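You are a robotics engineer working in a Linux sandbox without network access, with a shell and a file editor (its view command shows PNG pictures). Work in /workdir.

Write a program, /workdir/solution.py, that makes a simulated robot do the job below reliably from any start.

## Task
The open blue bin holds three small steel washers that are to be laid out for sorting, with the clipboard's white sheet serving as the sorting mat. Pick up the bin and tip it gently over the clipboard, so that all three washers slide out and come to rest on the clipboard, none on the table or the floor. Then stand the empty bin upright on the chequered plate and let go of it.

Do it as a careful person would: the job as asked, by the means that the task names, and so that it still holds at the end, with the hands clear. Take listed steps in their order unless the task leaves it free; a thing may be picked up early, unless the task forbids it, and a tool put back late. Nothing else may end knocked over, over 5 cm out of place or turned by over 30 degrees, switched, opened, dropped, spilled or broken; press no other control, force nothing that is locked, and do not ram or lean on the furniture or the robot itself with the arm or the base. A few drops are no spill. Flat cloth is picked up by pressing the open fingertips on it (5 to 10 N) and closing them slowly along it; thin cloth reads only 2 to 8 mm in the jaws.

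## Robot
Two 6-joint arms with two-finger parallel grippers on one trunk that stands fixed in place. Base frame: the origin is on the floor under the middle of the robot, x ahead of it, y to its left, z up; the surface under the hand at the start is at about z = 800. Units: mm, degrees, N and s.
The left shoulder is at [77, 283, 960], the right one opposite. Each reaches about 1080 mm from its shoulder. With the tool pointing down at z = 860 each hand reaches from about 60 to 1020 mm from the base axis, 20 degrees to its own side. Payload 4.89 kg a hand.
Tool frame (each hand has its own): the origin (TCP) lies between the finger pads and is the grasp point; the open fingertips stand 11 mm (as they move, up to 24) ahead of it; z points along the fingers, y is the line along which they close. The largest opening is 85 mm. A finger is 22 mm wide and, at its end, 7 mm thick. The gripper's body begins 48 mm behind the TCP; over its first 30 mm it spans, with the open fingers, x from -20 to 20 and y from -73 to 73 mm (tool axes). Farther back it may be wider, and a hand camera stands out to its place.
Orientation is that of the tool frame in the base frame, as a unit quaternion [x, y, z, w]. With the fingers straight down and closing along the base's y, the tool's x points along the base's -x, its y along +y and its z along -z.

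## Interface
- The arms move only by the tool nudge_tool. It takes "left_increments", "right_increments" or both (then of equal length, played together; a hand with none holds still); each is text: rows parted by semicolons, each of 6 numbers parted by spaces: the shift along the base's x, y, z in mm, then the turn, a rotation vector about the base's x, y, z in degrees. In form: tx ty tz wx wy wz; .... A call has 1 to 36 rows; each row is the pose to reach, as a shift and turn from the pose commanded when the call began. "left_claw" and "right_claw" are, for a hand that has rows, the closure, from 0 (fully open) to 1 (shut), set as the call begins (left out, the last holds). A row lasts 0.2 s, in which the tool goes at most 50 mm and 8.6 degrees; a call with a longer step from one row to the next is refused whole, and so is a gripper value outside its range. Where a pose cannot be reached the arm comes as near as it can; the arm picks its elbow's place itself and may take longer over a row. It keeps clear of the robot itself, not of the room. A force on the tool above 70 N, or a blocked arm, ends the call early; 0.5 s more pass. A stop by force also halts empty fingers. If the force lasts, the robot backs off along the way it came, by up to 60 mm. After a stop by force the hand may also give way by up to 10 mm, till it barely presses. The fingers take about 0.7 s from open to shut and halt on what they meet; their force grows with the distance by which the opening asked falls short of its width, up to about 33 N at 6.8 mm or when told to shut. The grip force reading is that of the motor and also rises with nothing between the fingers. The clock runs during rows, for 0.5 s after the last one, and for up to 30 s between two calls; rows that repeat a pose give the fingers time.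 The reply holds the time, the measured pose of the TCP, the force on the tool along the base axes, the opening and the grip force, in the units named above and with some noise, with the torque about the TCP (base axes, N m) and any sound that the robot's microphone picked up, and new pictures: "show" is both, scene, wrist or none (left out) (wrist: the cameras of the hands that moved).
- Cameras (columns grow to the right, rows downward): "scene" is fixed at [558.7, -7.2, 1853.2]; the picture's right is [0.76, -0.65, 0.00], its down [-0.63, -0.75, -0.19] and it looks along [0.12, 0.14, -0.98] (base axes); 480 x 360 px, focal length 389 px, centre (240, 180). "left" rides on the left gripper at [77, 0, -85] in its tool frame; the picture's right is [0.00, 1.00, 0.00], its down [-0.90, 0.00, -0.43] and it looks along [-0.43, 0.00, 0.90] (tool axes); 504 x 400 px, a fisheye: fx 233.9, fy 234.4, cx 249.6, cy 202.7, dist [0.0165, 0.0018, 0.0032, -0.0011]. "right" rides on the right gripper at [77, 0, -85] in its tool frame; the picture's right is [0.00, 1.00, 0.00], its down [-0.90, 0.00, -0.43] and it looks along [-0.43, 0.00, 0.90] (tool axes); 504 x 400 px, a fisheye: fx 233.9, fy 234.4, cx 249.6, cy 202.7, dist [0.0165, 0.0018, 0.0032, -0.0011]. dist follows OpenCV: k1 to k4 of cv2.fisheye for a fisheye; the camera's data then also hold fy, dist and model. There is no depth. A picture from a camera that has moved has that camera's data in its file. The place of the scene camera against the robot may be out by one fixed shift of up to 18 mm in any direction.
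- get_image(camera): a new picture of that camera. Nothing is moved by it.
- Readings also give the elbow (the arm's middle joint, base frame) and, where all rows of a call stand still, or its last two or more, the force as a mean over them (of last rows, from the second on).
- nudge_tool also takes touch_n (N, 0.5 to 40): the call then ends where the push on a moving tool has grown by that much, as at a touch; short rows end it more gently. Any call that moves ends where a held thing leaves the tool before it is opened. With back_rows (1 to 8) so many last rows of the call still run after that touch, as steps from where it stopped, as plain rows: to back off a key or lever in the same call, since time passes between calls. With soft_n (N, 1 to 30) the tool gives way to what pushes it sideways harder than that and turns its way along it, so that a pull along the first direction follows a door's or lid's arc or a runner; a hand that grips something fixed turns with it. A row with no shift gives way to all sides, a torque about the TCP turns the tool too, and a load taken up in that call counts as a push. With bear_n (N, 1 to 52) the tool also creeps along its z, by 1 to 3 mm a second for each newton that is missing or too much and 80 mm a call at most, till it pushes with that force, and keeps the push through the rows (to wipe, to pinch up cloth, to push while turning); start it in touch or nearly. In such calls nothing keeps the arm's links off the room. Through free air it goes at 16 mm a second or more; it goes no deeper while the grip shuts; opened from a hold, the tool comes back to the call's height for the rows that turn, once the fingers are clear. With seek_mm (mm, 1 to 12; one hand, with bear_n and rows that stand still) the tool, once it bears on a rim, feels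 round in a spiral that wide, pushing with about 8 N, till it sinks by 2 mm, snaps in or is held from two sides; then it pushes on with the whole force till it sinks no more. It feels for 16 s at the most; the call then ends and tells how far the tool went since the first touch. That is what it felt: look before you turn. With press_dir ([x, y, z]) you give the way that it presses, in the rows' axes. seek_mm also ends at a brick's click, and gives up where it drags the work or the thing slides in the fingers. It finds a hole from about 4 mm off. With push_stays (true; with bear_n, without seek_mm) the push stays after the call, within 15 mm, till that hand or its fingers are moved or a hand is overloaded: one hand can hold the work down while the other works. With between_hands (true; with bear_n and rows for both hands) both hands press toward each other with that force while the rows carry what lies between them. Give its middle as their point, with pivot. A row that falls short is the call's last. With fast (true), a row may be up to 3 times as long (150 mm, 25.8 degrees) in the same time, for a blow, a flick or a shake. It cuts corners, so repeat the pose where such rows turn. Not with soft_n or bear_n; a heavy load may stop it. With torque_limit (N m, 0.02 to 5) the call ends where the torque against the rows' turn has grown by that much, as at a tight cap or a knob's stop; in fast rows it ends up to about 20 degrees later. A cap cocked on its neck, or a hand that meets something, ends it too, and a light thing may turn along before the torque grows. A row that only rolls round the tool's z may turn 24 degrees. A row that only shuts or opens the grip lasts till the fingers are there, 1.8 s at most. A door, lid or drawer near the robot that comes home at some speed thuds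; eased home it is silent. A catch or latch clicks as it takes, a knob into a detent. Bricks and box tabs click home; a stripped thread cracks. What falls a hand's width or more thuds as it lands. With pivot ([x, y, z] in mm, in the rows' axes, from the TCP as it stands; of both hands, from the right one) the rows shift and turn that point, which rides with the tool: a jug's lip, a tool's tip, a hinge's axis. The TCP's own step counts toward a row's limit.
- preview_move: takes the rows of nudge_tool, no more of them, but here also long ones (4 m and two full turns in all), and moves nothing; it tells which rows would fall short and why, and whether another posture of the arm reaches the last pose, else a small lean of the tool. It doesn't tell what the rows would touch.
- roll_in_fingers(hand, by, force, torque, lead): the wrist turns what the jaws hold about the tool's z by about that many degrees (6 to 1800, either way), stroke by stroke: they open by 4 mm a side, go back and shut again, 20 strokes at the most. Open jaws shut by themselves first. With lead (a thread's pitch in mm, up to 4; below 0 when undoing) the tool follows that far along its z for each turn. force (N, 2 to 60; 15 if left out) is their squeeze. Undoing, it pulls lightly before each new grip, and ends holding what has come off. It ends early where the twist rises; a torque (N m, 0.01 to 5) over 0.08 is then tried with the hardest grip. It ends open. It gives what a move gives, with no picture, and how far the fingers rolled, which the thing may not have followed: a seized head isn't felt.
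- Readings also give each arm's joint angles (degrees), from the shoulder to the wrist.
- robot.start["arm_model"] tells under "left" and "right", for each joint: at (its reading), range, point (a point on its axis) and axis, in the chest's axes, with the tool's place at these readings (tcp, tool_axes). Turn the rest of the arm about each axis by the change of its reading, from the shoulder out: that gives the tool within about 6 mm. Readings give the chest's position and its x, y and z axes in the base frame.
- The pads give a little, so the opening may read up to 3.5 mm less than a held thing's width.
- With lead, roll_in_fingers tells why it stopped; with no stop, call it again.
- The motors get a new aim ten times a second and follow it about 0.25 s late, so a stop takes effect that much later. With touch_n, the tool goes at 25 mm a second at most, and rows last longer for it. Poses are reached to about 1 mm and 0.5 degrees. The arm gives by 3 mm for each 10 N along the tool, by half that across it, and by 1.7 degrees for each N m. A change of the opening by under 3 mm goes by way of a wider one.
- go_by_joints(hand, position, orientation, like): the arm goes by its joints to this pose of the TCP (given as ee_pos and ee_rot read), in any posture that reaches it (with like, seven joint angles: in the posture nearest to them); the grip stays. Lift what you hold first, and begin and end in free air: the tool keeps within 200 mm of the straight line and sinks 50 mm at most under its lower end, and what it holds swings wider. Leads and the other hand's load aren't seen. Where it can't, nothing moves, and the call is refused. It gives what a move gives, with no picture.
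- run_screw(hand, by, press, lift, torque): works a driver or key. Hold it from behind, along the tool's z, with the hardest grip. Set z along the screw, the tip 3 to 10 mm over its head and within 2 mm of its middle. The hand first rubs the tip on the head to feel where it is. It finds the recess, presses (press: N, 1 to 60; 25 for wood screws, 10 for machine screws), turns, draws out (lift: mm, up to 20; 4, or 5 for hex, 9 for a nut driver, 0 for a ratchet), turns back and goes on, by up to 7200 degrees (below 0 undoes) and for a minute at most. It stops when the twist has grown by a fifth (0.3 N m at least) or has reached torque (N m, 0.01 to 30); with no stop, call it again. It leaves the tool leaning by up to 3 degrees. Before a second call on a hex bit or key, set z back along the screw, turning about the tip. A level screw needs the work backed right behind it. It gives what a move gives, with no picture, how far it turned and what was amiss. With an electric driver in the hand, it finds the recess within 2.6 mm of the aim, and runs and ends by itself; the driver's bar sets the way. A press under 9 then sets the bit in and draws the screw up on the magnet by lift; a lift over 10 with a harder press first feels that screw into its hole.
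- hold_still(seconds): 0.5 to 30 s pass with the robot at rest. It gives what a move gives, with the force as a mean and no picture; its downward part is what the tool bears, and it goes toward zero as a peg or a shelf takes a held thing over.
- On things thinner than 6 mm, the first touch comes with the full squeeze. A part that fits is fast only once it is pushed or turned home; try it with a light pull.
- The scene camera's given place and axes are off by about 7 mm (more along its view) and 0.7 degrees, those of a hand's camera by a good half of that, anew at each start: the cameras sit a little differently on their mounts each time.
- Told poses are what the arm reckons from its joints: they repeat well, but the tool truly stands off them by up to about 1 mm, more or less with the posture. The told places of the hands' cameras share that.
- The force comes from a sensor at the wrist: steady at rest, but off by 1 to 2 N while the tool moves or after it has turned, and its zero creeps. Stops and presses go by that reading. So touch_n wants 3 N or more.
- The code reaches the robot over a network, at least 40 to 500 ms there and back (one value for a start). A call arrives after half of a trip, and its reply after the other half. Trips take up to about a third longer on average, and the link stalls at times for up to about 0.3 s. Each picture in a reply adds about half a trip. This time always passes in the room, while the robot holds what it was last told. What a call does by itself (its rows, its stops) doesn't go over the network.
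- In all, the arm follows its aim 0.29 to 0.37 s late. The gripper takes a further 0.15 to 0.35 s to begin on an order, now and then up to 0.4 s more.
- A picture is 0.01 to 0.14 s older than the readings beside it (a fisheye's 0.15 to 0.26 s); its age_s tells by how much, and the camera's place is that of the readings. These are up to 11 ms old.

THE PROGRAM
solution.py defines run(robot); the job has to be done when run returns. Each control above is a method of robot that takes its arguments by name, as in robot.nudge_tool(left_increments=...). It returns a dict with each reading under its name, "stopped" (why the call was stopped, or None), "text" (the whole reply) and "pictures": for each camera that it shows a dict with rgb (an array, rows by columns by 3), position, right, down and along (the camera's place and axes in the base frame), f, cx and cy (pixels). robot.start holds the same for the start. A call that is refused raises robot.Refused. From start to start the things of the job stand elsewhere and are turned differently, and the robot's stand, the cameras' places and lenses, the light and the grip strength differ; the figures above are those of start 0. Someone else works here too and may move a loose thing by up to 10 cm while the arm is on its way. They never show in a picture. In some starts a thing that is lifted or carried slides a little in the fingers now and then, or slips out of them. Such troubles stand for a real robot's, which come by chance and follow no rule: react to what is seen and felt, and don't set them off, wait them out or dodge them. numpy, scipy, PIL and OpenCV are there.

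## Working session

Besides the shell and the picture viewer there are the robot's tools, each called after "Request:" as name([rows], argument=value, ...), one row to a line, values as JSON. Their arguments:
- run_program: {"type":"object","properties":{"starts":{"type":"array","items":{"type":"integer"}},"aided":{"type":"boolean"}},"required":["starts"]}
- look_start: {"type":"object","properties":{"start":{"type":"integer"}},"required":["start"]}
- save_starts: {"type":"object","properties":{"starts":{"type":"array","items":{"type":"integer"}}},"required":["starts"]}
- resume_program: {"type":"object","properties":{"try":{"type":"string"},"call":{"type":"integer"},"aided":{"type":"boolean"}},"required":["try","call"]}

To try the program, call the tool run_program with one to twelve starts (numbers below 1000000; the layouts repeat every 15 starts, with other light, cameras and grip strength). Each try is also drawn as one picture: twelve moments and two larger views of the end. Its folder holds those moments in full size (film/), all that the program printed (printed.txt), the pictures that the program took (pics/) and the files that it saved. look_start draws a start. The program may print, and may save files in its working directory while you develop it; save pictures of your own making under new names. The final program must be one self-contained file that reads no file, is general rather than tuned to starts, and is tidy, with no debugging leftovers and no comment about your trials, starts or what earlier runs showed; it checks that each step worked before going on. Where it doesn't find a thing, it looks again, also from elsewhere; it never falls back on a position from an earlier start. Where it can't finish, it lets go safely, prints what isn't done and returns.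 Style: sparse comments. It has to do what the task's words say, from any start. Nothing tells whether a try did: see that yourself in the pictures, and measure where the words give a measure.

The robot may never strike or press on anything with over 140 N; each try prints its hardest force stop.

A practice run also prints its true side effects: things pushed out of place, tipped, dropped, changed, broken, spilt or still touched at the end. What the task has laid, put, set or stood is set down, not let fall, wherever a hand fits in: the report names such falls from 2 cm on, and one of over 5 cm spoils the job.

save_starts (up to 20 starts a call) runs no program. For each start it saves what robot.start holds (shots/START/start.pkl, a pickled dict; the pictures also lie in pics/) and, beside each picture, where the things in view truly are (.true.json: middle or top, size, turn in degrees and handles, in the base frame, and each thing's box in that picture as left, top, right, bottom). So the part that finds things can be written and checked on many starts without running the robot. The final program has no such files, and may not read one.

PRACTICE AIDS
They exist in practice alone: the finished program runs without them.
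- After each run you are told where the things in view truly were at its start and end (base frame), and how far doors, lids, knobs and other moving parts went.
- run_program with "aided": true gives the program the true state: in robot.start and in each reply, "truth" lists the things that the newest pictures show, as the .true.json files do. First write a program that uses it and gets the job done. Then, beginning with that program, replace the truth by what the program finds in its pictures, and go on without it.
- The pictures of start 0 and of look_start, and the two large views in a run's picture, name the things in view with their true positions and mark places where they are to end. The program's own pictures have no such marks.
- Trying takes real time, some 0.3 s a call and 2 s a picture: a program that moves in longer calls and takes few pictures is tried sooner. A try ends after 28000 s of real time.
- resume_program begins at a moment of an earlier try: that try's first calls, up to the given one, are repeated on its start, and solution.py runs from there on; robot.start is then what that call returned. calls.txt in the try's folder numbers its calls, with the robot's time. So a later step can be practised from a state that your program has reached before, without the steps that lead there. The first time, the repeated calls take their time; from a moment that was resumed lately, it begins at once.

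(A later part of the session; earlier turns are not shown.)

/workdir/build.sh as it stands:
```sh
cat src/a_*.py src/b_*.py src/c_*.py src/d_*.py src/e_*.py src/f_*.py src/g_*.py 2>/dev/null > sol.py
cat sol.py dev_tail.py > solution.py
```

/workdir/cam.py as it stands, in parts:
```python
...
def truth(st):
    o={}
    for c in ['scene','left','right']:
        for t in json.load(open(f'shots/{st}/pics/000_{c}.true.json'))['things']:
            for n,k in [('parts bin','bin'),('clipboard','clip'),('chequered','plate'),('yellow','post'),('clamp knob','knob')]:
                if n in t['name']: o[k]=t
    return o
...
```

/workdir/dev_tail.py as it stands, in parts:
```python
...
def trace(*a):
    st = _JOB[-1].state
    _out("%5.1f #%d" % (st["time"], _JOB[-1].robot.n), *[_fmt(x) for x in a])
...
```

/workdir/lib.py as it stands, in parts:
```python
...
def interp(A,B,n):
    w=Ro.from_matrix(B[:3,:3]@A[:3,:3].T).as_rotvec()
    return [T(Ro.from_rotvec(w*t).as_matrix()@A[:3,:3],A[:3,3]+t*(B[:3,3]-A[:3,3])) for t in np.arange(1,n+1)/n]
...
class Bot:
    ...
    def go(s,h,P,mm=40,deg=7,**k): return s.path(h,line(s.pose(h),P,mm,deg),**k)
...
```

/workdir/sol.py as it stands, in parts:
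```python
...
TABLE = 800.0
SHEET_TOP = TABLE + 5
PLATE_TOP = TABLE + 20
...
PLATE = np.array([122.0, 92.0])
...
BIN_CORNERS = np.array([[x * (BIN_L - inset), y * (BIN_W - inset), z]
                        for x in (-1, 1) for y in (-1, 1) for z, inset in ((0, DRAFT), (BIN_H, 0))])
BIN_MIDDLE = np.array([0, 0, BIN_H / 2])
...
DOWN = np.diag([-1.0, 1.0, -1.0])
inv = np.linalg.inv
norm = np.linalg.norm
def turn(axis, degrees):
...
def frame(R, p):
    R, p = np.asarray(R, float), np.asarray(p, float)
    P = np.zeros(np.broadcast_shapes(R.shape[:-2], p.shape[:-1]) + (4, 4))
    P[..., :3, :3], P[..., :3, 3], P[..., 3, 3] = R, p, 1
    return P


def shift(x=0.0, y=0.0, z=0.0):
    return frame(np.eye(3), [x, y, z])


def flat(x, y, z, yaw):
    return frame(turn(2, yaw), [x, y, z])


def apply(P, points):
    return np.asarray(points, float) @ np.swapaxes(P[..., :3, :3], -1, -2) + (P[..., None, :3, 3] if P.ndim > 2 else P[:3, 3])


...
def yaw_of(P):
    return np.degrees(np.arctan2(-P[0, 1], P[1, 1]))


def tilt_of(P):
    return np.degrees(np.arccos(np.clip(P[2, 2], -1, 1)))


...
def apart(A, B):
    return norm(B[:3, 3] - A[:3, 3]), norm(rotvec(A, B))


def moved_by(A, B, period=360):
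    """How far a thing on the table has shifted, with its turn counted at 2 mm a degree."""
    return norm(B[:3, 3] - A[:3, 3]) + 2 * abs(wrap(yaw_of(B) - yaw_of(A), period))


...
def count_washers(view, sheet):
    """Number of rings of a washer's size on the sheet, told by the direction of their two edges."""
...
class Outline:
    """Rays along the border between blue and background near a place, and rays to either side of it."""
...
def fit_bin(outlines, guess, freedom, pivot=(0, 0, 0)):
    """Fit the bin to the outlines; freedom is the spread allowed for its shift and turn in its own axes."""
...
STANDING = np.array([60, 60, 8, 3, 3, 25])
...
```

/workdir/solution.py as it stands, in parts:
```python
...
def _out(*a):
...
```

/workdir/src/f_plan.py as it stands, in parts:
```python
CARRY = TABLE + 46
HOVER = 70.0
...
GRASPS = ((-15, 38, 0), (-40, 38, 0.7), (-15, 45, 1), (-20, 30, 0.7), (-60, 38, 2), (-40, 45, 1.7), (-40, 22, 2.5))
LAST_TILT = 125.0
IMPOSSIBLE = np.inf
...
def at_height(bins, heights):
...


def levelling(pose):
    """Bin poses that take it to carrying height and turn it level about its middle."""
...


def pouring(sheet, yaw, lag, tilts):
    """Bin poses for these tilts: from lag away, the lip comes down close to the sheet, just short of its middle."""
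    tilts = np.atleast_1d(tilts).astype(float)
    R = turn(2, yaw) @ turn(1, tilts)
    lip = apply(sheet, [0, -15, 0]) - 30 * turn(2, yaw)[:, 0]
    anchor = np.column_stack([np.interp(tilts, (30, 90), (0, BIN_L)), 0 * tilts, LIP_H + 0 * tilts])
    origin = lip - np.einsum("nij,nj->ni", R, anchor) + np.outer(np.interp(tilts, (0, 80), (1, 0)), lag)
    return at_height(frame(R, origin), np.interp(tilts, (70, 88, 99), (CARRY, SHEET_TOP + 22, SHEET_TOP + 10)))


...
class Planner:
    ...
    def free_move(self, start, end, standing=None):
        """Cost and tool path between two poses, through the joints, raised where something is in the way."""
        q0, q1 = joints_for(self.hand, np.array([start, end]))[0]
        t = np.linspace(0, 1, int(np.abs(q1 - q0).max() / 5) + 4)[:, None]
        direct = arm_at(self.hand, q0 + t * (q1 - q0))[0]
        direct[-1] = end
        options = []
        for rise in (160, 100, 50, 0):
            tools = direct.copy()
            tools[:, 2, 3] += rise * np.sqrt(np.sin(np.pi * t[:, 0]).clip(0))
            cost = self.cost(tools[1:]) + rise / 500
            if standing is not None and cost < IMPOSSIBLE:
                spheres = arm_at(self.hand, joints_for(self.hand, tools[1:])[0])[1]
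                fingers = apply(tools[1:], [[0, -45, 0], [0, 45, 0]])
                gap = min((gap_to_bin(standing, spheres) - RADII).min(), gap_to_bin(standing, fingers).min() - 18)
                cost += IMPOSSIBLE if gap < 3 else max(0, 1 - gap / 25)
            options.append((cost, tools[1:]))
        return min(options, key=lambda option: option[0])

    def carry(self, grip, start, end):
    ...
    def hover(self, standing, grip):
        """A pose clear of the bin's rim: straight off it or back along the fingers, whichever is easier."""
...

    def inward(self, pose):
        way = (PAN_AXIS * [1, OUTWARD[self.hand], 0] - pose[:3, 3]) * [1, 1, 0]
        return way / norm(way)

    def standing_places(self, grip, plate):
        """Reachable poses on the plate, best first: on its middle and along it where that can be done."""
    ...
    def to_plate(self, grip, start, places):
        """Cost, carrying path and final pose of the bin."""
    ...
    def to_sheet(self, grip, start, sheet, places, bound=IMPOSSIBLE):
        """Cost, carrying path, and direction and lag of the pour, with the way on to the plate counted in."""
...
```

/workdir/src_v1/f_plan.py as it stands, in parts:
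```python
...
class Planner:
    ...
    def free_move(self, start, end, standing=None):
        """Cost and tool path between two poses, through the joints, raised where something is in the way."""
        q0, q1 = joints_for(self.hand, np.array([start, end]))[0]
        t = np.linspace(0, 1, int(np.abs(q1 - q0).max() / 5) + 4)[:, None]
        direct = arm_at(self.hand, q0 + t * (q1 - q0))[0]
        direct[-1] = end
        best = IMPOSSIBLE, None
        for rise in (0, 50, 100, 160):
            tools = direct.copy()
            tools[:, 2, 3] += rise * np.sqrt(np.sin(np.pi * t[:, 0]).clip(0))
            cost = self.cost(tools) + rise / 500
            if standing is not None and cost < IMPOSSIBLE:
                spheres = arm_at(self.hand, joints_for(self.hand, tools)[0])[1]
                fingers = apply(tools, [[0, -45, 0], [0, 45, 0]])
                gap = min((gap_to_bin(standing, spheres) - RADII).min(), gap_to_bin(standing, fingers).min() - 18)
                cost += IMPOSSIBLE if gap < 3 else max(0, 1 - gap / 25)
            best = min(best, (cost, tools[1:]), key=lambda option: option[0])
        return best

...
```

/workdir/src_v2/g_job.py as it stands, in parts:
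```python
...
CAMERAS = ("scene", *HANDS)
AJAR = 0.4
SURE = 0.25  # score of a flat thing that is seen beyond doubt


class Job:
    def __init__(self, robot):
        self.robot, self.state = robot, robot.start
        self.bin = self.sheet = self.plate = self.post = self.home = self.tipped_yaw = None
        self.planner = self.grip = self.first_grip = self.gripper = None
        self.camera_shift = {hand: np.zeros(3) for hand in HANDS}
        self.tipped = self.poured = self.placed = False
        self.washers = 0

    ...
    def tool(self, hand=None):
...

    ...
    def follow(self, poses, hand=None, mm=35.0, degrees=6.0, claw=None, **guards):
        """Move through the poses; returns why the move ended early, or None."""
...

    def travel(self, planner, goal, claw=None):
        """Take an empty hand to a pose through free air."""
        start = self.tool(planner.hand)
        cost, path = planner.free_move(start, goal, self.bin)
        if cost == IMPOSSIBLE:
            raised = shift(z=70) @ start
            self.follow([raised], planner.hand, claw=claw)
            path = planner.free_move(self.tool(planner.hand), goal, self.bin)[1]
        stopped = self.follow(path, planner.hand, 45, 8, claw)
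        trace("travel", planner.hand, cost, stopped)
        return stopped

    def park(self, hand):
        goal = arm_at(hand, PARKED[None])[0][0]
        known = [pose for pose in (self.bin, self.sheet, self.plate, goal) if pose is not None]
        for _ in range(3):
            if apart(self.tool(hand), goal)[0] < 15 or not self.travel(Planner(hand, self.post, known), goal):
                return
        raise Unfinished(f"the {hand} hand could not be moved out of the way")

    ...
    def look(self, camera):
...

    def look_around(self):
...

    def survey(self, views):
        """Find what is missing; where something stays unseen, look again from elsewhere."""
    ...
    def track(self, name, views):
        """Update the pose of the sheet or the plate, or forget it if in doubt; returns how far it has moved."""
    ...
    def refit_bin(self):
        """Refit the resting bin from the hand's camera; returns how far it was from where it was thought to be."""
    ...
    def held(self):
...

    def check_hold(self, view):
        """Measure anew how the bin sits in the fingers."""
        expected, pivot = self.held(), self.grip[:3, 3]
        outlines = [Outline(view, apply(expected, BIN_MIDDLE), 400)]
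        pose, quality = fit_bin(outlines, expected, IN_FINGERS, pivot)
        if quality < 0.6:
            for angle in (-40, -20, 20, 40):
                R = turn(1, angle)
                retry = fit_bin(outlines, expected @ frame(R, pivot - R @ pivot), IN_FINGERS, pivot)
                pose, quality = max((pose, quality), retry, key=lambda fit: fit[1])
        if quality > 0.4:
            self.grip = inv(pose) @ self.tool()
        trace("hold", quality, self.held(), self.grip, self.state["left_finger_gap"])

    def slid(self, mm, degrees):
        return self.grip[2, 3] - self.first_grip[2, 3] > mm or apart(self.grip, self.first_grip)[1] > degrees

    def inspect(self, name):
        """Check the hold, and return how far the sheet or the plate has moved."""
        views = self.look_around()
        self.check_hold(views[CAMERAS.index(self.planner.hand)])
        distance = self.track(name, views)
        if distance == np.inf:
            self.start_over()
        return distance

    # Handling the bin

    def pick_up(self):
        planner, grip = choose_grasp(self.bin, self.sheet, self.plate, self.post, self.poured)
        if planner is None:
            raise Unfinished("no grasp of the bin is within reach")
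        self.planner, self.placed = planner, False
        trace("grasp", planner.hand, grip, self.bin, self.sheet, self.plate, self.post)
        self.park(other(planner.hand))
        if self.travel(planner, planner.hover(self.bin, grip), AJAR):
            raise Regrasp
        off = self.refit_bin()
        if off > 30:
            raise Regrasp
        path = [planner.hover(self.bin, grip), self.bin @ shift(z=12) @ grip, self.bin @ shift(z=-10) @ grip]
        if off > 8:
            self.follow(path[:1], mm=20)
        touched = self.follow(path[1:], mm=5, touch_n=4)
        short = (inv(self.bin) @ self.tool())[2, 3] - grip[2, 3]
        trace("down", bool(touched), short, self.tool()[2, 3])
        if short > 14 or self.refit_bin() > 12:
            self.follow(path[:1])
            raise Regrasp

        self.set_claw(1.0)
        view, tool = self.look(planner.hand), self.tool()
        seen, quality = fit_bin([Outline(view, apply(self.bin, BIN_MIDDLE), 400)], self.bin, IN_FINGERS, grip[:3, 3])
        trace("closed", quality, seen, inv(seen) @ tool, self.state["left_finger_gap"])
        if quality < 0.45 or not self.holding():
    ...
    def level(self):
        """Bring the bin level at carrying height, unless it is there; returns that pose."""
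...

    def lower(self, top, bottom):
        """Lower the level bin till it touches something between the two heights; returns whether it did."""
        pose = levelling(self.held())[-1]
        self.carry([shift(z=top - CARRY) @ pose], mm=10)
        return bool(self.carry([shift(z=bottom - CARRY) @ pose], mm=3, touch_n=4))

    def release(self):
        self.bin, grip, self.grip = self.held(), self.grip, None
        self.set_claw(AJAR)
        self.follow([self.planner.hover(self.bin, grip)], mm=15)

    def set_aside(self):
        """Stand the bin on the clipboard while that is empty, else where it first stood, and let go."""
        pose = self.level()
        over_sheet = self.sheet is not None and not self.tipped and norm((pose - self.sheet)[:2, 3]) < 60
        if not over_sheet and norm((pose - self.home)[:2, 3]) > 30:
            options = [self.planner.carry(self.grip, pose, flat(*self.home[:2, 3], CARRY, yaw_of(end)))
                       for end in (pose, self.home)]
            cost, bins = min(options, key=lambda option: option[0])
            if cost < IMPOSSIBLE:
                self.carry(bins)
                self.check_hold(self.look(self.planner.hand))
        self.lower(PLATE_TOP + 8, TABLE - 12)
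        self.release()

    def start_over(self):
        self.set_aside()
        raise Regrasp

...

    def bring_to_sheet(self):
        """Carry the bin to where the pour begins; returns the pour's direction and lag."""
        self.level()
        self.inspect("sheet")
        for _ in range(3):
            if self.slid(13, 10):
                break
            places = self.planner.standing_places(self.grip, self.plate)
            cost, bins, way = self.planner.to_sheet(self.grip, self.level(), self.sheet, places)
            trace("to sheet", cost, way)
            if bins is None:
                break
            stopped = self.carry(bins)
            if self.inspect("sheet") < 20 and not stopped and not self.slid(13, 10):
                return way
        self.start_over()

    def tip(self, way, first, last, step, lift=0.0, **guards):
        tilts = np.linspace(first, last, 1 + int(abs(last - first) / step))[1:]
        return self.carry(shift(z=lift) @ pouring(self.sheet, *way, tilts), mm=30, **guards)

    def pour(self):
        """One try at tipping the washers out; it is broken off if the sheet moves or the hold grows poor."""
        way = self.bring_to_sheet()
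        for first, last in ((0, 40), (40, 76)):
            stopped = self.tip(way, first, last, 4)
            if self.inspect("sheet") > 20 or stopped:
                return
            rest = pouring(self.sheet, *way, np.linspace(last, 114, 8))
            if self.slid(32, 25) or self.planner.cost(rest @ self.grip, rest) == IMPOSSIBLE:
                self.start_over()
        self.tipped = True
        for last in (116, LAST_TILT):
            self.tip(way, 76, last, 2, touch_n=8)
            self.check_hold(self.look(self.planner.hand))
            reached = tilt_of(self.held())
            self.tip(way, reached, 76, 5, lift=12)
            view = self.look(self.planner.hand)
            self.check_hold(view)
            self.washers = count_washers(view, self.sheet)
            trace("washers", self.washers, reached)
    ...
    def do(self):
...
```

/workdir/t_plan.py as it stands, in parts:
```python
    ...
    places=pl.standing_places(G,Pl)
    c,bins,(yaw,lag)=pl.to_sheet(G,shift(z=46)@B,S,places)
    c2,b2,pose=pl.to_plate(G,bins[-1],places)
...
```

```bash
cd /workdir && sed -i 's/LAST_TILT = 125.0/LAST_TILT = 122.0/' src/f_plan.py && python3 - <<'EOF'
def sub(path, old, new, count=1):
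    s=open(path).read()
    assert old in s,(path,old[:60])
    open(path,'w').write(s.replace(old,new,count))
def between(path, a, b, new):
    s=open(path).read();i=s.index(a);j=s.index(b,i)
    open(path,'w').write(s[:i]+new+s[j:])
F='src/f_plan.py';G='src/g_job.py'
sub(F,'for rise in (160, 100, 50, 0):','for rise in (0, 50, 100, 160):')
sub(F,'''    def inward(self, pose):''','''    def overlook(self, start, sheet, standing):
        """The most easily reached pose from which the hand's camera looks down on the sheet."""
        outward = -self.inward(sheet)
        options = []
        for lean in (0, 20, 40):
            R = turn(2, np.degrees(np.arctan2(outward[1], outward[0]))) @ turn(1, -lean) @ DOWN
            pose = frame(R, sheet[:3, 3]) @ shift(-77, 0, -190 - 2 * lean)
            options.append((self.free_move(start, pose, standing)[0] + lean / 40, pose))
        return min(options, key=lambda option: option[0])

    def inward(self, pose):''')

between(G,'    def travel(','    def park(','''    def travel(self, planner, goal, claw=None):
        """Take an empty hand to a pose through free air; while no way is clear, draw it up and in."""
        for spare in (2, 1, 0):
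            start = self.tool(planner.hand)
            cost, path = planner.free_move(start, goal, self.bin)
            trace("travel", planner.hand, cost)
            if cost < IMPOSSIBLE or not spare:
                return self.follow(path, planner.hand, 45, 8, claw)
            self.follow([shift(*40 * planner.inward(start) + [0, 0, 60]) @ start], planner.hand, claw=claw)

''')
between(G,'        if quality > 0.4:\n            self.grip = inv(pose)','    def inspect(','''        if quality > 0.4:
            self.grip = inv(pose) @ self.tool()
        trace("hold", quality, self.held(), self.grip)
        if quality < 0.6 or apart(pose, expected)[0] > 20:
            self.carry([self.held()])  # reads the fingers afresh

    def over_sheet(self):
        return self.sheet is not None and norm((apply(self.held(), BIN_MIDDLE) - self.sheet[:3, 3])[:2]) < 75

    def can_rest(self):
        """Whether the bin is over a place to stand: where it first stood, or the clipboard while that is empty."""
        return norm((self.held() - self.home)[:2, 3]) < 30 or (self.over_sheet() and not self.tipped)

    def slid(self, mm, degrees):
        return self.grip[2, 3] - self.first_grip[2, 3] > mm or apart(self.grip, self.first_grip)[1] > degrees

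    def poor_hold(self):
        """Whether the bin had better be gripped anew; sooner where it can be set down at once."""
        return self.slid(15, 11) if self.can_rest() else not self.poured and self.slid(28, 22)

''')
sub(G,'''        path = [planner.hover(self.bin, grip), self.bin @ shift(z=12) @ grip, self.bin @ shift(z=-10) @ grip]''',
'''        path = [planner.hover(self.bin, grip), self.bin @ shift(z=16) @ grip, self.bin @ shift(z=-22) @ grip]''')
sub(G,'if short > 14 or','if short > 22 or')
between(G,'    def lower(','    def release(','''    def lower(self, surface):
        """Lower the bin, level, till it touches a surface at about that height; returns whether it did."""
        for _ in range(2):
            pose, lowest = levelling(self.held())[-1], apply(self.held(), BIN_CORNERS)[:, 2].min()
            path = [shift(z=height - CARRY) @ pose for height in (min(lowest, CARRY), surface - 12)]
            touched = self.carry(path, mm=4, degrees=2, touch_n=4)
            trace("lowered", bool(touched), self.held())
            if not touched or self.held()[2, 3] < surface + 12:
                break
        return bool(touched)

''')
between(G,'    def set_aside(','    def start_over(','''    def set_aside(self):
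        """Stand the bin down, where it first stood if there is no nearer place, and let go."""
        if tilt_of(self.held()) > 20:
            self.level()
        if not self.can_rest():
            pose = self.level()
            options = [self.planner.carry(self.grip, pose, flat(*self.home[:2, 3], CARRY, yaw_of(end)))
                       for end in (pose, self.home)]
            cost, bins = min(options, key=lambda option: option[0])
            if cost < IMPOSSIBLE:
                self.carry(bins)
                self.check_hold(self.look(self.planner.hand))
        self.lower(TABLE)
        self.release()

''')
between(G,'    def bring_to_sheet(','    def do(','''    def bring_to_sheet(self):
        """Carry the bin to where the pour begins; returns the pour's direction and lag."""
        self.level()
        self.inspect("sheet")
        for _ in range(3):
            if self.poor_hold():
                break
            places = self.planner.standing_places(self.grip, self.plate)
            cost, bins, way = self.planner.to_sheet(self.grip, self.level(), self.sheet, places)
            trace("to sheet", cost, way)
            if bins is None:
                break
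            stopped = self.carry(bins)
            if self.inspect("sheet") < 20 and not stopped and not self.poor_hold():
                return way
        self.start_over()

    def tip(self, way, first, last, step, lift=0.0, dwell=0, **guards):
        tilts = [*np.linspace(first, last, 2 + int(abs(last - first) / step))[1:], *[last] * dwell]
        return self.carry(shift(z=lift) @ pouring(self.sheet, *way, tilts), mm=30, **guards)

    def steepest(self, way, first, wanted):
        """The steepest tilt, up to the wanted one, that the arm can give the bin as it is now held."""
        for last in range(wanted, first, -1):
            bins = pouring(self.sheet, *way, np.linspace(first, last, 9))
            if self.planner.cost(bins @ self.grip, bins) < IMPOSSIBLE:
                return last
        return first

    def pour(self):
        """One try at tipping the washers out; it is broken off if the sheet moves or the hold grows poor."""
        way = self.bring_to_sheet()
        for first, last in ((0, 40), (40, BRINK)):
            stopped = self.tip(way, first, last, 4)
            if self.inspect("sheet") > 20 or stopped:
                return
            if self.slid(32, 25) or self.steepest(way, last, EMPTYING) < EMPTYING:
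                self.start_over()
        self.tipped = True
        for wanted in (119, 125):
            self.tip(way, BRINK, self.steepest(way, BRINK, wanted), 2, dwell=4, touch_n=8)
            self.check_hold(self.look(self.planner.hand))
            reached = tilt_of(self.held())
            self.tip(way, reached, BRINK, 5, lift=12)
            view = self.look(self.planner.hand)
            self.check_hold(view)
            self.washers = count_washers(view, self.sheet)
            trace("washers", self.washers, reached)
            self.poured = self.poured or self.washers >= 3 or reached >= EMPTYING
            if self.washers >= 3:
                break
        self.tip(way, BRINK, 0, 7)

    def put_on_plate(self):
        self.level()
        self.inspect("plate")
        for _ in range(3):
            if self.poor_hold():
                break
            places = self.planner.standing_places(self.grip, self.plate)
            cost, bins, pose = self.planner.to_plate(self.grip, self.level(), places)
            trace("to plate", cost, pose)
            if bins is None:
                break
            stopped = self.carry(bins)
            if self.inspect("plate") > 20 or stopped:
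                continue
            if not self.lower(PLATE_TOP):
                self.plate = None
                break
            self.release()
            return
        self.start_over()

    def recount(self):
        """Look for the washers once more, from above."""
        cost, pose = self.planner.overlook(self.tool(), self.sheet, self.bin)
        if cost < IMPOSSIBLE and not self.travel(self.planner, pose):
            views = self.look_around()
            if self.track("sheet", views) < np.inf:
                self.washers = count_washers(views[CAMERAS.index(self.planner.hand)], self.sheet)

    def check_result(self):
        """Take the hand away and see whether the bin stands on the plate."""
        rested = self.bin
        if self.refit_bin() == np.inf:
            self.bin = rested
        if self.washers < 3:
            self.recount()
        self.park(self.planner.hand)
        views = self.look_around()
        self.track("plate", views)
        pose, quality = fit_bin([Outline(view, apply(self.bin, BIN_MIDDLE)) for view in views], self.bin, STANDING, BIN_MIDDLE)
        trace("last fit", quality, moved_by(self.bin, pose))
        if quality < 0.45 or moved_by(self.bin, pose) > 55:
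            self.bin = None
        self.survey(views)
        off = np.abs(apply(inv(self.plate), self.bin[:3, 3]))
        trace("result", self.washers, off, self.bin)
        self.placed = tilt_of(self.bin) < 4 and (off[:2] < PLATE - 30).all()

''')
sub(G,'''AJAR = 0.4
''','''AJAR = 0.4
BRINK, EMPTYING = 76, 114  # tilts at which the front wall still holds the washers back, and lets them go
''')
EOF
sh build.sh && python3 -c "import sol"
```

```text
(no output)
```

```bash
cd /workdir && python3 - <<'EOF'
def sub(path, old, new, count=1):
    s=open(path).read()
    assert old in s,(path,old[:60])
    open(path,'w').write(s.replace(old,new,count))
F='src/f_plan.py';G='src/g_job.py'
sub(F,'CARRY = TABLE + 46','CARRY = TABLE + 62')
sub(F,'''    return at_height(frame(R, origin), np.interp(tilts, (70, 88, 99), (CARRY, SHEET_TOP + 22, SHEET_TOP + 10)))''',
'''    heights = np.interp(tilts, (0, 25, 70, 88, 99), (CARRY - SHEET_TOP, 41, 41, 22, 10))
    return at_height(frame(R, origin), SHEET_TOP + heights)''')
sub(G,'''    def tip(self, way, first, last, step, lift=0.0, dwell=0, **guards):''','''    def tip(self, way, first, last, step, lift=0.0, dwell=0, **guards):''')
sub(G,'stopped = self.tip(way, first, last, 4)','stopped = self.tip(way, first, last, 4, touch_n=8)')
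EOF
sh build.sh; sed -i 's/shift(z=46)@B/shift(z=CARRY-TABLE)@B/' t_plan.py; python3 t_plan.py | cut -c1-200
```

```text
0 left [-15.  72.] 38 lag 0.0 in 0.1 cost 1.8 pour 0.6 yaw 90 | place 0.4 yaw 49 askew 0 off 0 [ -18.    4.   85.   73.   20. -157.] [ 36.  27. 128. 128. 120. -48.] reach 216 0.5s
1 left [-15.  72.] 38 lag 0.0 in 0.1 cost 4.9 pour 0.7 yaw 75 | place 3.5 yaw -26 askew 0 off 0 [  -2.   14.   75.   69.   19. -155.] [ 45.  34. 113. 123. 122. -54.] reach 169 1.0s
2 left [-40.  72.] 38 lag 0.0 in 0.2 cost 5.3 pour 0.3 yaw 90 | place 4.0 yaw 35 askew -45 off 0 [ -25.    5.   85.   60.   26. -163.] [ 30.  28. 117. 115. 122. -53.] reach 216 1.0s
3 left [-15.  72.] 38 lag 0.0 in 0.1 cost 5.1 pour 0.7 yaw 60 | place 3.5 yaw 11 askew 30 off 0 [   4.   18.   80.   53.   27. -164.] [ 49.  37.  99. 109. 126. -67.] reach 193 0.8s
4 left [-40. -72.] 38 lag 80.0 in 0.1 cost 4.5 pour 0.6 yaw 135 | place 1.3 yaw -38 askew 0 off 0 [-27.  13.  63.  69.  20. -43.] [ 13.  40. 133. 236. 109. -23.] reach 119 1.0s
5 left [-15. -72.] 38 lag 0.0 in 0.1 cost 5.9 pour 0.5 yaw 75 | place 4.4 yaw 13 askew 90 off 0 [  -5.   33.   54.   48.   22. -159.] [ 33.  49.  80. 105. 126. -68.] reach 90 0.8s
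6 left [-15.  72.] 38 lag 0.0 in 0.1 cost 2.3 pour 0.7 yaw 90 | place 0.6 yaw 20 askew 0 off 0 [ -17.   11.   78.   72.   18. -155.] [ 32.  32. 118. 126. 121. -51.] reach 181 0.4s
7 left [-15.  72.] 38 lag 0.0 in 0.1 cost 3.2 pour 0.7 yaw 75 | place 1.5 yaw 77 askew 0 off 0 [ -12.    5.   93.   62.   28. -165.] [ 42.  24. 119. 115. 123. -57.] reach 252 0.6s
8 left [-15.  72.] 38 lag 0.0 in 0.1 cost 6.0 pour 0.9 yaw 75 | place 4.0 yaw 22 askew -60 off 0 [ -12.   10.   89.   58.   28. -165.] [ 37.  30. 111. 112. 125. -63.] reach 234 1.0s
9 left [-40. -72.] 38 lag 80.0 in 0.1 cost 5.1 pour 0.9 yaw 150 | place 1.2 yaw -80 askew 0 off 0 [-25.  10.  65.  67.  36. -28.] [  8.  38. 142. 257. 103. -11.] reach 128 1.3s
10 left [-15. -72.] 38 lag 0.0 in 0.1 cost 3.3 pour 0.5 yaw 75 | place 1.8 yaw -54 askew -0 off 0 [  -6.   22.   70.   55.   23. -160.] [ 36.  39.  96. 111. 125. -64.] reach 149 0.9s
11 left [-15.  72.] 38 lag 0.0 in 0.3 cost 5.5 pour 0.8 yaw 120 | place 3.6 yaw 58 askew -30 off 0 [ -47.   11.   79.   72.   19. -155.] [  2.  32. 119. 126. 121. -51.] reach 184 0.9s
12 left [-40. -72.] 38 lag 160.0 in 0.1 cost 3.7 pour 0.5 yaw -180 | place 0.7 yaw 91 askew 0 off 0 [24. 38. 35. 54. 76. 10.] [ 52.  55.  87. 217. 141.  34.] reach 38 0.5s
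13 left [-15. -72.] 38 lag 0.0 in 0.1 cost 1.9 pour 0.5 yaw 75 | place 0.5 yaw 19 askew 0 off 0 [  -6.   27.   64.   52.   22. -160.] [ 35.  43.  89. 108. 125. -66.] reach 123 0.6s
14 left [-15. -72.] 38 lag 0.0 in 0.1 cost 6.1 pour 0.6 yaw 90 | place 4.7 yaw 62 askew 60 off 0 [ -19.   21.   69.   61.   20. -158.] [ 25.  38. 101. 116. 124. -60.] reach 145 1.8s
```

Request:
run_program(starts=[25], aided=true)

```text
start 25: the program ran to its end; ended at 78 s after 46 calls; force stops 0; side effects: none; picture: runs/016_start25/film.png
truly, at the start (base frame, mm): parts bin middle [680.0, -179.0, 862.0], turned 90.0 degrees; clipboard middle [555.0, 73.0, 809.0], turned -162.0 degrees; washer middle [695.0, -199.0, 805.0], turned -90.0 degrees; washer middle [680.0, -159.0, 805.0], turned -90.0 degrees; washer middle [660.0, -189.0, 805.0], turned -90.0 degrees; chequered calibration plate middle [876.0, 178.0, 810.0], turned 126.0 degrees
truly, at the end (base frame, mm): parts bin middle [872.0, 184.0, 882.0], turned 34.0 degrees; clipboard middle [555.0, 73.0, 809.0], turned -162.0 degrees; washer middle [556.0, 91.0, 806.0], turned 2.0 degrees; washer middle [504.0, 90.0, 806.0], turned 79.0 degrees; washer middle [516.0, 112.0, 806.0], turned -139.0 degrees; chequered calibration plate middle [875.0, 178.0, 810.0], turned 125.0 degrees; camera swivel middle [480.0, -681.0, 1404.0], turned to -0.0 degrees (shut -75.0, open 30.0); upper clamp knob middle [539.0, -646.0, 1109.0], turned to 0.0 degrees (shut 0.0, open 180.0); depth camera middle [499.0, -670.0, 1475.0], turned to 20.0 degrees (shut 0.0, open 35.0)
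truly, parts that move: upper clamp knob turns from 0 (shut) to 180 (open) degrees: 0 at the start, 0 to 0 on the way, 0 at the end; camera swivel turns from -75 (shut) to 30 (open) degrees: -0 at the start, -0 to -0 on the way, -0 at the end; depth camera turns from 0 (shut) to 35 (open) degrees: 20 at the start, 20 to 20 on the way, 20 at the end
```

```bash
cd /workdir && cut -c1-170 runs/016_start25/trace.txt; cat runs/016_start25/printed.txt
```

```text
  0.0 #0 find bin 1.00 <677 -182 800.2 y-0.4 t0.0 r-0.0>
  0.0 #0 find sheet 1.03 <550 76 y-162>
  0.0 #0 find plate 1.24 <874 176 y125>
  0.0 #0 grasp left <-15 -72 93.9 y-180.0 t142.0 r0.0> <677 -182 800.2 y-0.4 t0.0 r-0.0> <550 76 y-162> <874 176 y125> [995.0, 432.5]
  0.0 #0 travel right 0.00
           TRUE parts bin [680.0, -179.0, 862.0] 90.0 0
           TRUE clipboard [555.0, 73.0, 809.0] -162.0 0
           TRUE chequered [876.0, 178.0, 810.0] 126.0 0
  7.9 #1 travel left 0.14
 15.7 #4 refit 1.00 <679 -176 803.9 y0.0 t0.9 r0.7>
 20.8 #6 down True -3.36 893.80
 20.8 #7 refit 0.99 <679 -176 803.7 y0.2 t0.8 r0.6>
           TRUE parts bin [680.0, -177.0, 863.0] 90.0 0
 23.3 #9 closed 1.00 <679 -174 804.5 y1.0 t1.5 r1.0> <-17 -74 90.4 y179.2 t141.8 r-0.1> 2.70
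           TRUE parts bin [681.0, -178.0, 922.0] 90.0 2
 25.2 #13 hold 1.00 <681 -180 860.4 y0.3 t1.2 r-1.2> <-17 -72 93.5 y179.5 t142.0 r-1.0>
 25.2 #13 track sheet 0.43 0.43 <546 80 y-162>
 25.2 #13 to sheet 3.33 (75.28 [-0.0, 0.0, -0.0])
           TRUE parts bin [534.0, 65.0, 924.0] 165.0 2
 30.0 #17 hold 1.00 <535 67 862.8 y75.4 t0.5 r-0.3> <-19 -72 92.6 y179.4 t141.3 r-1.0>
 30.0 #17 track sheet 0.03 0.02 <546 80 y-162>
           TRUE parts bin [528.0, 45.0, 967.0] 165.0 38
 33.9 #21 hold 0.87 <517 10 917.1 y75.2 t40.6 r2.0> <-23 -70 94.3 y178.3 t140.5 r0.1>
 33.9 #21 track sheet 0.27 0.27 <550 76 y-161>
           TRUE parts bin [530.0, 33.0, 968.0] 167.0 74
 38.1 #25 hold 0.87 <516 -22 951.0 y75.5 t76.8 r0.4> <-23 -71 92.3 y178.4 t139.9 r0.1>
 38.1 #25 track sheet 0.26 0.26 <550 80 y-162>
           TRUE parts bin [550.0, 114.0, 951.0] 168.0 116
 45.2 #27 hold 0.86 <537 61 977.9 y75.9 t117.6 r-0.4> <-20 -71 94.1 y178.6 t141.3 r-0.0>
           TRUE parts bin [530.0, 37.0, 977.0] 166.0 75
 47.9 #29 hold 0.89 <516 -18 961.5 y75.2 t77.3 r-0.1> <-21 -71 91.9 y178.7 t140.4 r-0.1>
 47.9 #29 washers 3 117.55
           TRUE parts bin [537.0, 62.0, 921.0] 164.0 3
 51.4 #33 hold 1.00 <539 66 859.9 y75.0 t1.1 r-0.6> <-20 -72 93.8 y179.1 t141.6 r-0.7>
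 51.4 #33 track plate 1.01 1.01 <874 180 y125>
 51.4 #33 to plate 1.81 <874 180 y-55>
           TRUE parts bin [789.0, 154.0, 923.0] -25.0 2
           TRUE parts bin [872.0, 182.0, 923.0] 34.0 2
 62.9 #38 hold 1.00 <871 182 863.1 y-54.4 t1.2 r0.9> <-19 -69 92.9 y178.7 t140.5 r-0.0>
 62.9 #38 track plate 0.14 0.14 <874 180 y125>
           TRUE parts bin [873.0, 183.0, 885.0] 34.0 1
 66.9 #39 stopped stopped in row 14 (left hand): the force on the tool changed by as much as was asked; the commanded 
 66.9 #39 lowered True <872 182 824.4 y-54.6 t1.4 r1.2>
           TRUE parts bin [872.0, 184.0, 882.0] 34.0 0
 70.7 #42 refit 1.00 <871 184 819.6 y-55.2 t1.2 r1.0>
 70.7 #42 travel left 0.00
 77.4 #46 track plate 0.04 0.04 <874 180 y125>
 77.4 #46 last fit 1.00 4.70
 77.4 #46 result 3 [5.0, 0.1, 0.4] <871 184 819.6 y-55.2 t1.2 r1.0>
```

View /workdir/runs/016_start25/film.png

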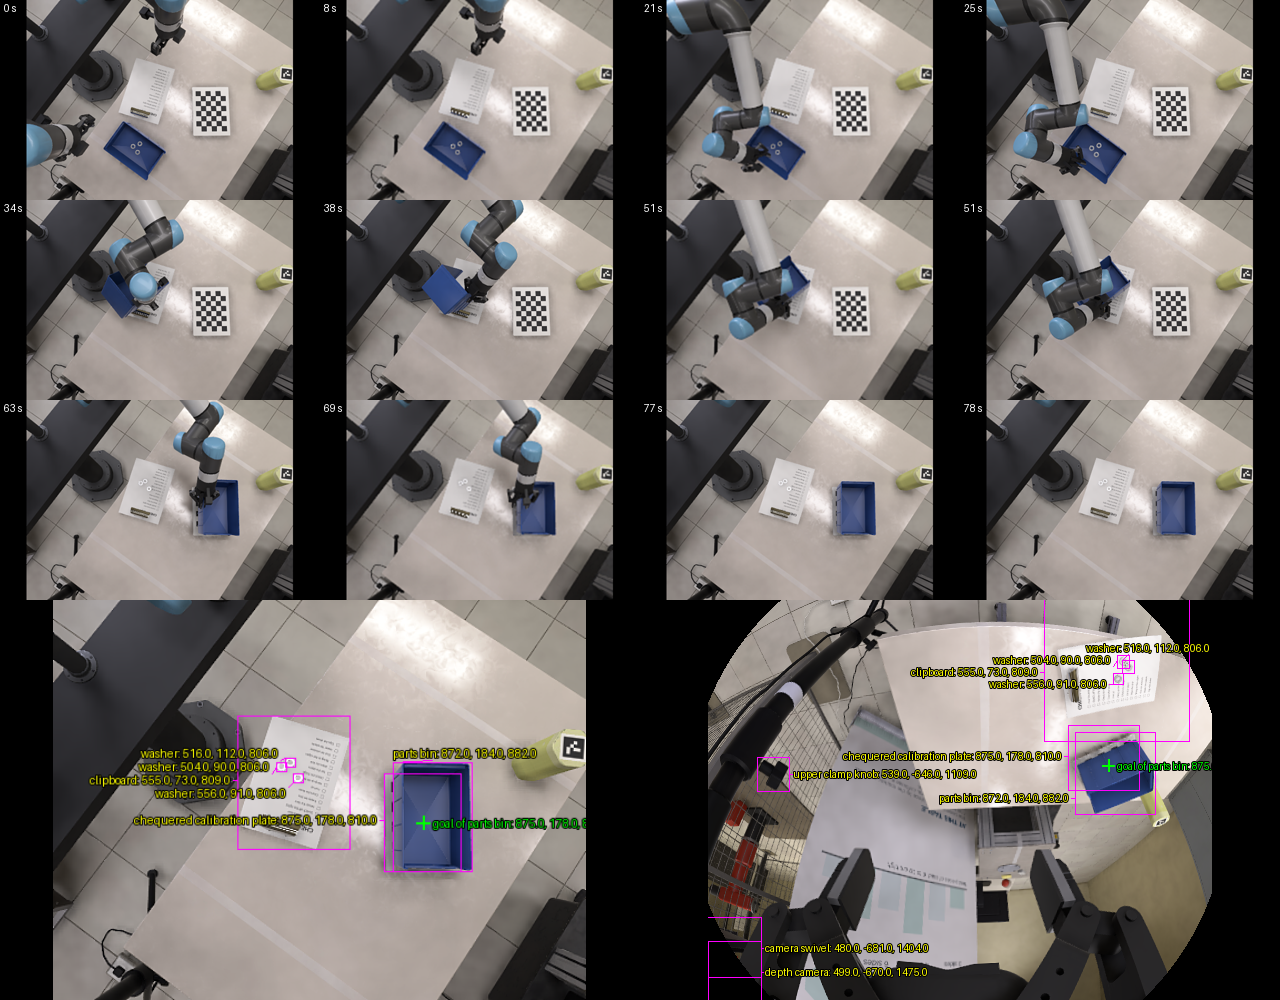

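```bash
cd /workdir && python3 - <<'EOF'
def sub(path, old, new, count=1):
    s=open(path).read()
    assert old in s,(path,old[:60])
    open(path,'w').write(s.replace(old,new,count))
def between(path, a, b, new):
    s=open(path).read();i=s.index(a);j=s.index(b,i)
    open(path,'w').write(s[:i]+new+s[j:])
G='src/g_job.py'
between(G,'    def over_sheet(','    def slid(','''    def over_home(self):
        return norm((self.held() - self.home)[:2, 3]) < 30

''')
sub(G,'self.slid(15, 11) if self.can_rest() else not self.poured and self.slid(28, 22)','self.slid(13, 10) if self.over_home() else not self.poured and self.slid(24, 20)')
sub(G,'if not self.can_rest():','if not self.over_home():')
sub(G,'"""Stand the bin down, where it first stood if there is no nearer place, and let go."""','"""Stand the bin where it first stood and let go."""')
sub(G,'        self.tipped = True\n','')
sub(G,'self.tipped = self.poured','self.poured')
EOF
cat > dev_hooks.py <<'EOF'

_H = {"name": None, "arg": None, "used": 0}
_do = Job.do
def _hook_do(self):
    b = [t for t in self.state["truth"] if "parts bin" in t["name"]][0]["centre"]
    key = min(HOOKS, key=lambda k: np.hypot(k[0] - b[0], k[1] - b[1]))
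    _H["name"], _H["arg"] = HOOKS[key]
    _out("HOOK", HOOKS[key])
    _do(self)
Job.do = _hook_do
def _is(name):
    if _H["name"] == name and not _H["used"]:
        _H["used"] = 1
        return True
def _nudge(P, a):
    return flat(P[0, 3] + a[0], P[1, 3] + a[1], P[2, 3], yaw_of(P) + a[2])
_claw = Job.set_claw
def _hook_claw(self, c):
    if c == 1.0 and _is("shallow"):
        self.follow([shift(z=_H["arg"]) @ self.tool()], mm=5)
        _claw(self, c)
        _H["undo"] = True
        return
    _claw(self, c)
Job.set_claw = _hook_claw
_pick = Job.pick_up
def _hook_pick(self):
    if _is("bin"): self.bin = _nudge(self.bin, _H["arg"])
    _pick(self)
    if _H.pop("undo", None):
        d = np.array([0, 0, _H["arg"]])
        self.grip = shift(*d) @ self.grip; self.first_grip = self.grip
        self.camera_shift[self.planner.hand] += self.grip[:3, :3].T @ d
        self.home = self.held()
Job.pick_up = _hook_pick
_inspect = Job.inspect
def _hook_inspect(self, name):
    r = _inspect(self, name)
    if _is(name): setattr(self, name, _nudge(getattr(self, name), _H["arg"]))
    return r
Job.inspect = _hook_inspect
def _drop(self):
    _out("DROP NOW")
    self.follow([self.tool()] * 5, claw=0.4)
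    self.carry([self.held()])
_tip = Job.tip
def _hook_tip(self, way, first, last, step, **k):
    if _H["name"] == "droptilt" and first < _H["arg"] <= last and _is("droptilt"):
        _tip(self, way, first, _H["arg"], step, **k); _drop(self)
    return _tip(self, way, first, last, step, **k)
Job.tip = _hook_tip
_carry = Job.carry
def _hook_carry(self, bins, **k):
    if _H["name"] == "dropcarry" and len(bins) > 6 and not k and self.poured == _H["arg"][0] and _is("dropcarry"):
        _carry(self, bins[:int(len(bins) * _H["arg"][1])]); _drop(self)
    return _carry(self, bins, **k)
Job.carry = _hook_carry
_find_flat = find_flat
def find_flat(kind, views, centre=(750, 0), radius=650):
    r = _find_flat(kind, views, centre, radius)
    if _H["name"] == "blind" and radius == 650 and kind is Plate and _H["used"] < _H["arg"]:
        _H["used"] += 1
        _out("BLIND", r[0])
        return 0, r[1]
    return r
_count = count_washers
def count_washers(view, sheet):
    n = _count(view, sheet)
    if _H["name"] == "count" and _H["used"] < 2:
        _H["used"] += 1
        _out("COUNT really", n)
        return 2
    return n
EOF
cat > hook.py <<'EOF'
import sys,os
from cam import truth
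H=eval(sys.argv[1])
os.system('sh build.sh')
d={tuple(truth(k%15)['bin']['centre'][:2]):v for k,v in H.items()}
assert len(d)==len(H)
open('solution.py','a').write('\nHOOKS = %r\n'%d+open('dev_hooks.py').read())
print(list(H))
EOF
python3 -c "
from cam import truth
for k in range(15): print(k,[(truth(k+15*j)['bin']['centre'][:2]) for j in range(2)],truth(k)['clip']['centre'][:2],truth(k)['plate']['centre'][:2])"
python3 hook.py "{30:('shallow',20),31:('shallow',28),32:('droptilt',40),33:('droptilt',76),34:('bin',(70,-60,20)),35:('sheet',(60,70,15)),36:('plate',(-70,60,-20)),37:('dropcarry',(False,0.5)),38:('dropcarry',(True,0.7)),39:('blind',3),43:('count',0),44:('droptilt',100)}"; python3 -c "import solution"
```

```text
0 [[730.0, -119.0], [730.0, -119.0]] [579.0, 144.0] [960.0, 193.0]
1 [[730.0, -271.0], [730.0, -271.0]] [581.0, 13.0] [914.0, 101.0]
2 [[780.0, -39.0], [780.0, -39.0]] [626.0, 208.0] [1116.0, 286.0]
3 [[680.0, -375.0], [680.0, -375.0]] [570.0, -35.0] [856.0, 47.0]
4 [[828.0, -140.0], [828.0, -140.0]] [629.0, 187.0] [1093.0, 244.0]
5 [[680.0, -261.0], [680.0, -261.0]] [623.0, 70.0] [937.0, 171.0]
6 [[730.0, -170.0], [730.0, -170.0]] [630.0, 143.0] [988.0, 108.0]
7 [[745.0, -190.0], [745.0, -190.0]] [555.0, 94.0] [879.0, 312.0]
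8 [[730.0, -231.0], [730.0, -231.0]] [604.0, 112.0] [1028.0, 34.0]
9 [[784.0, -140.0], [784.0, -140.0]] [621.0, 199.0] [1041.0, 247.0]
10 [[680.0, -179.0], [680.0, -179.0]] [555.0, 73.0] [876.0, 178.0]
11 [[780.0, -9.0], [780.0, -9.0]] [693.0, 473.0] [1073.0, 341.0]
12 [[670.0, 187.0], [670.0, 187.0]] [659.0, -232.0] [349.0, 22.0]
13 [[687.0, -190.0], [687.0, -190.0]] [587.0, 100.0] [896.0, 155.0]
14 [[730.0, -53.0], [730.0, -53.0]] [601.0, 203.0] [927.0, 401.0]
[30, 31, 32, 33, 34, 35, 36, 37, 38, 39, 43, 44]
```

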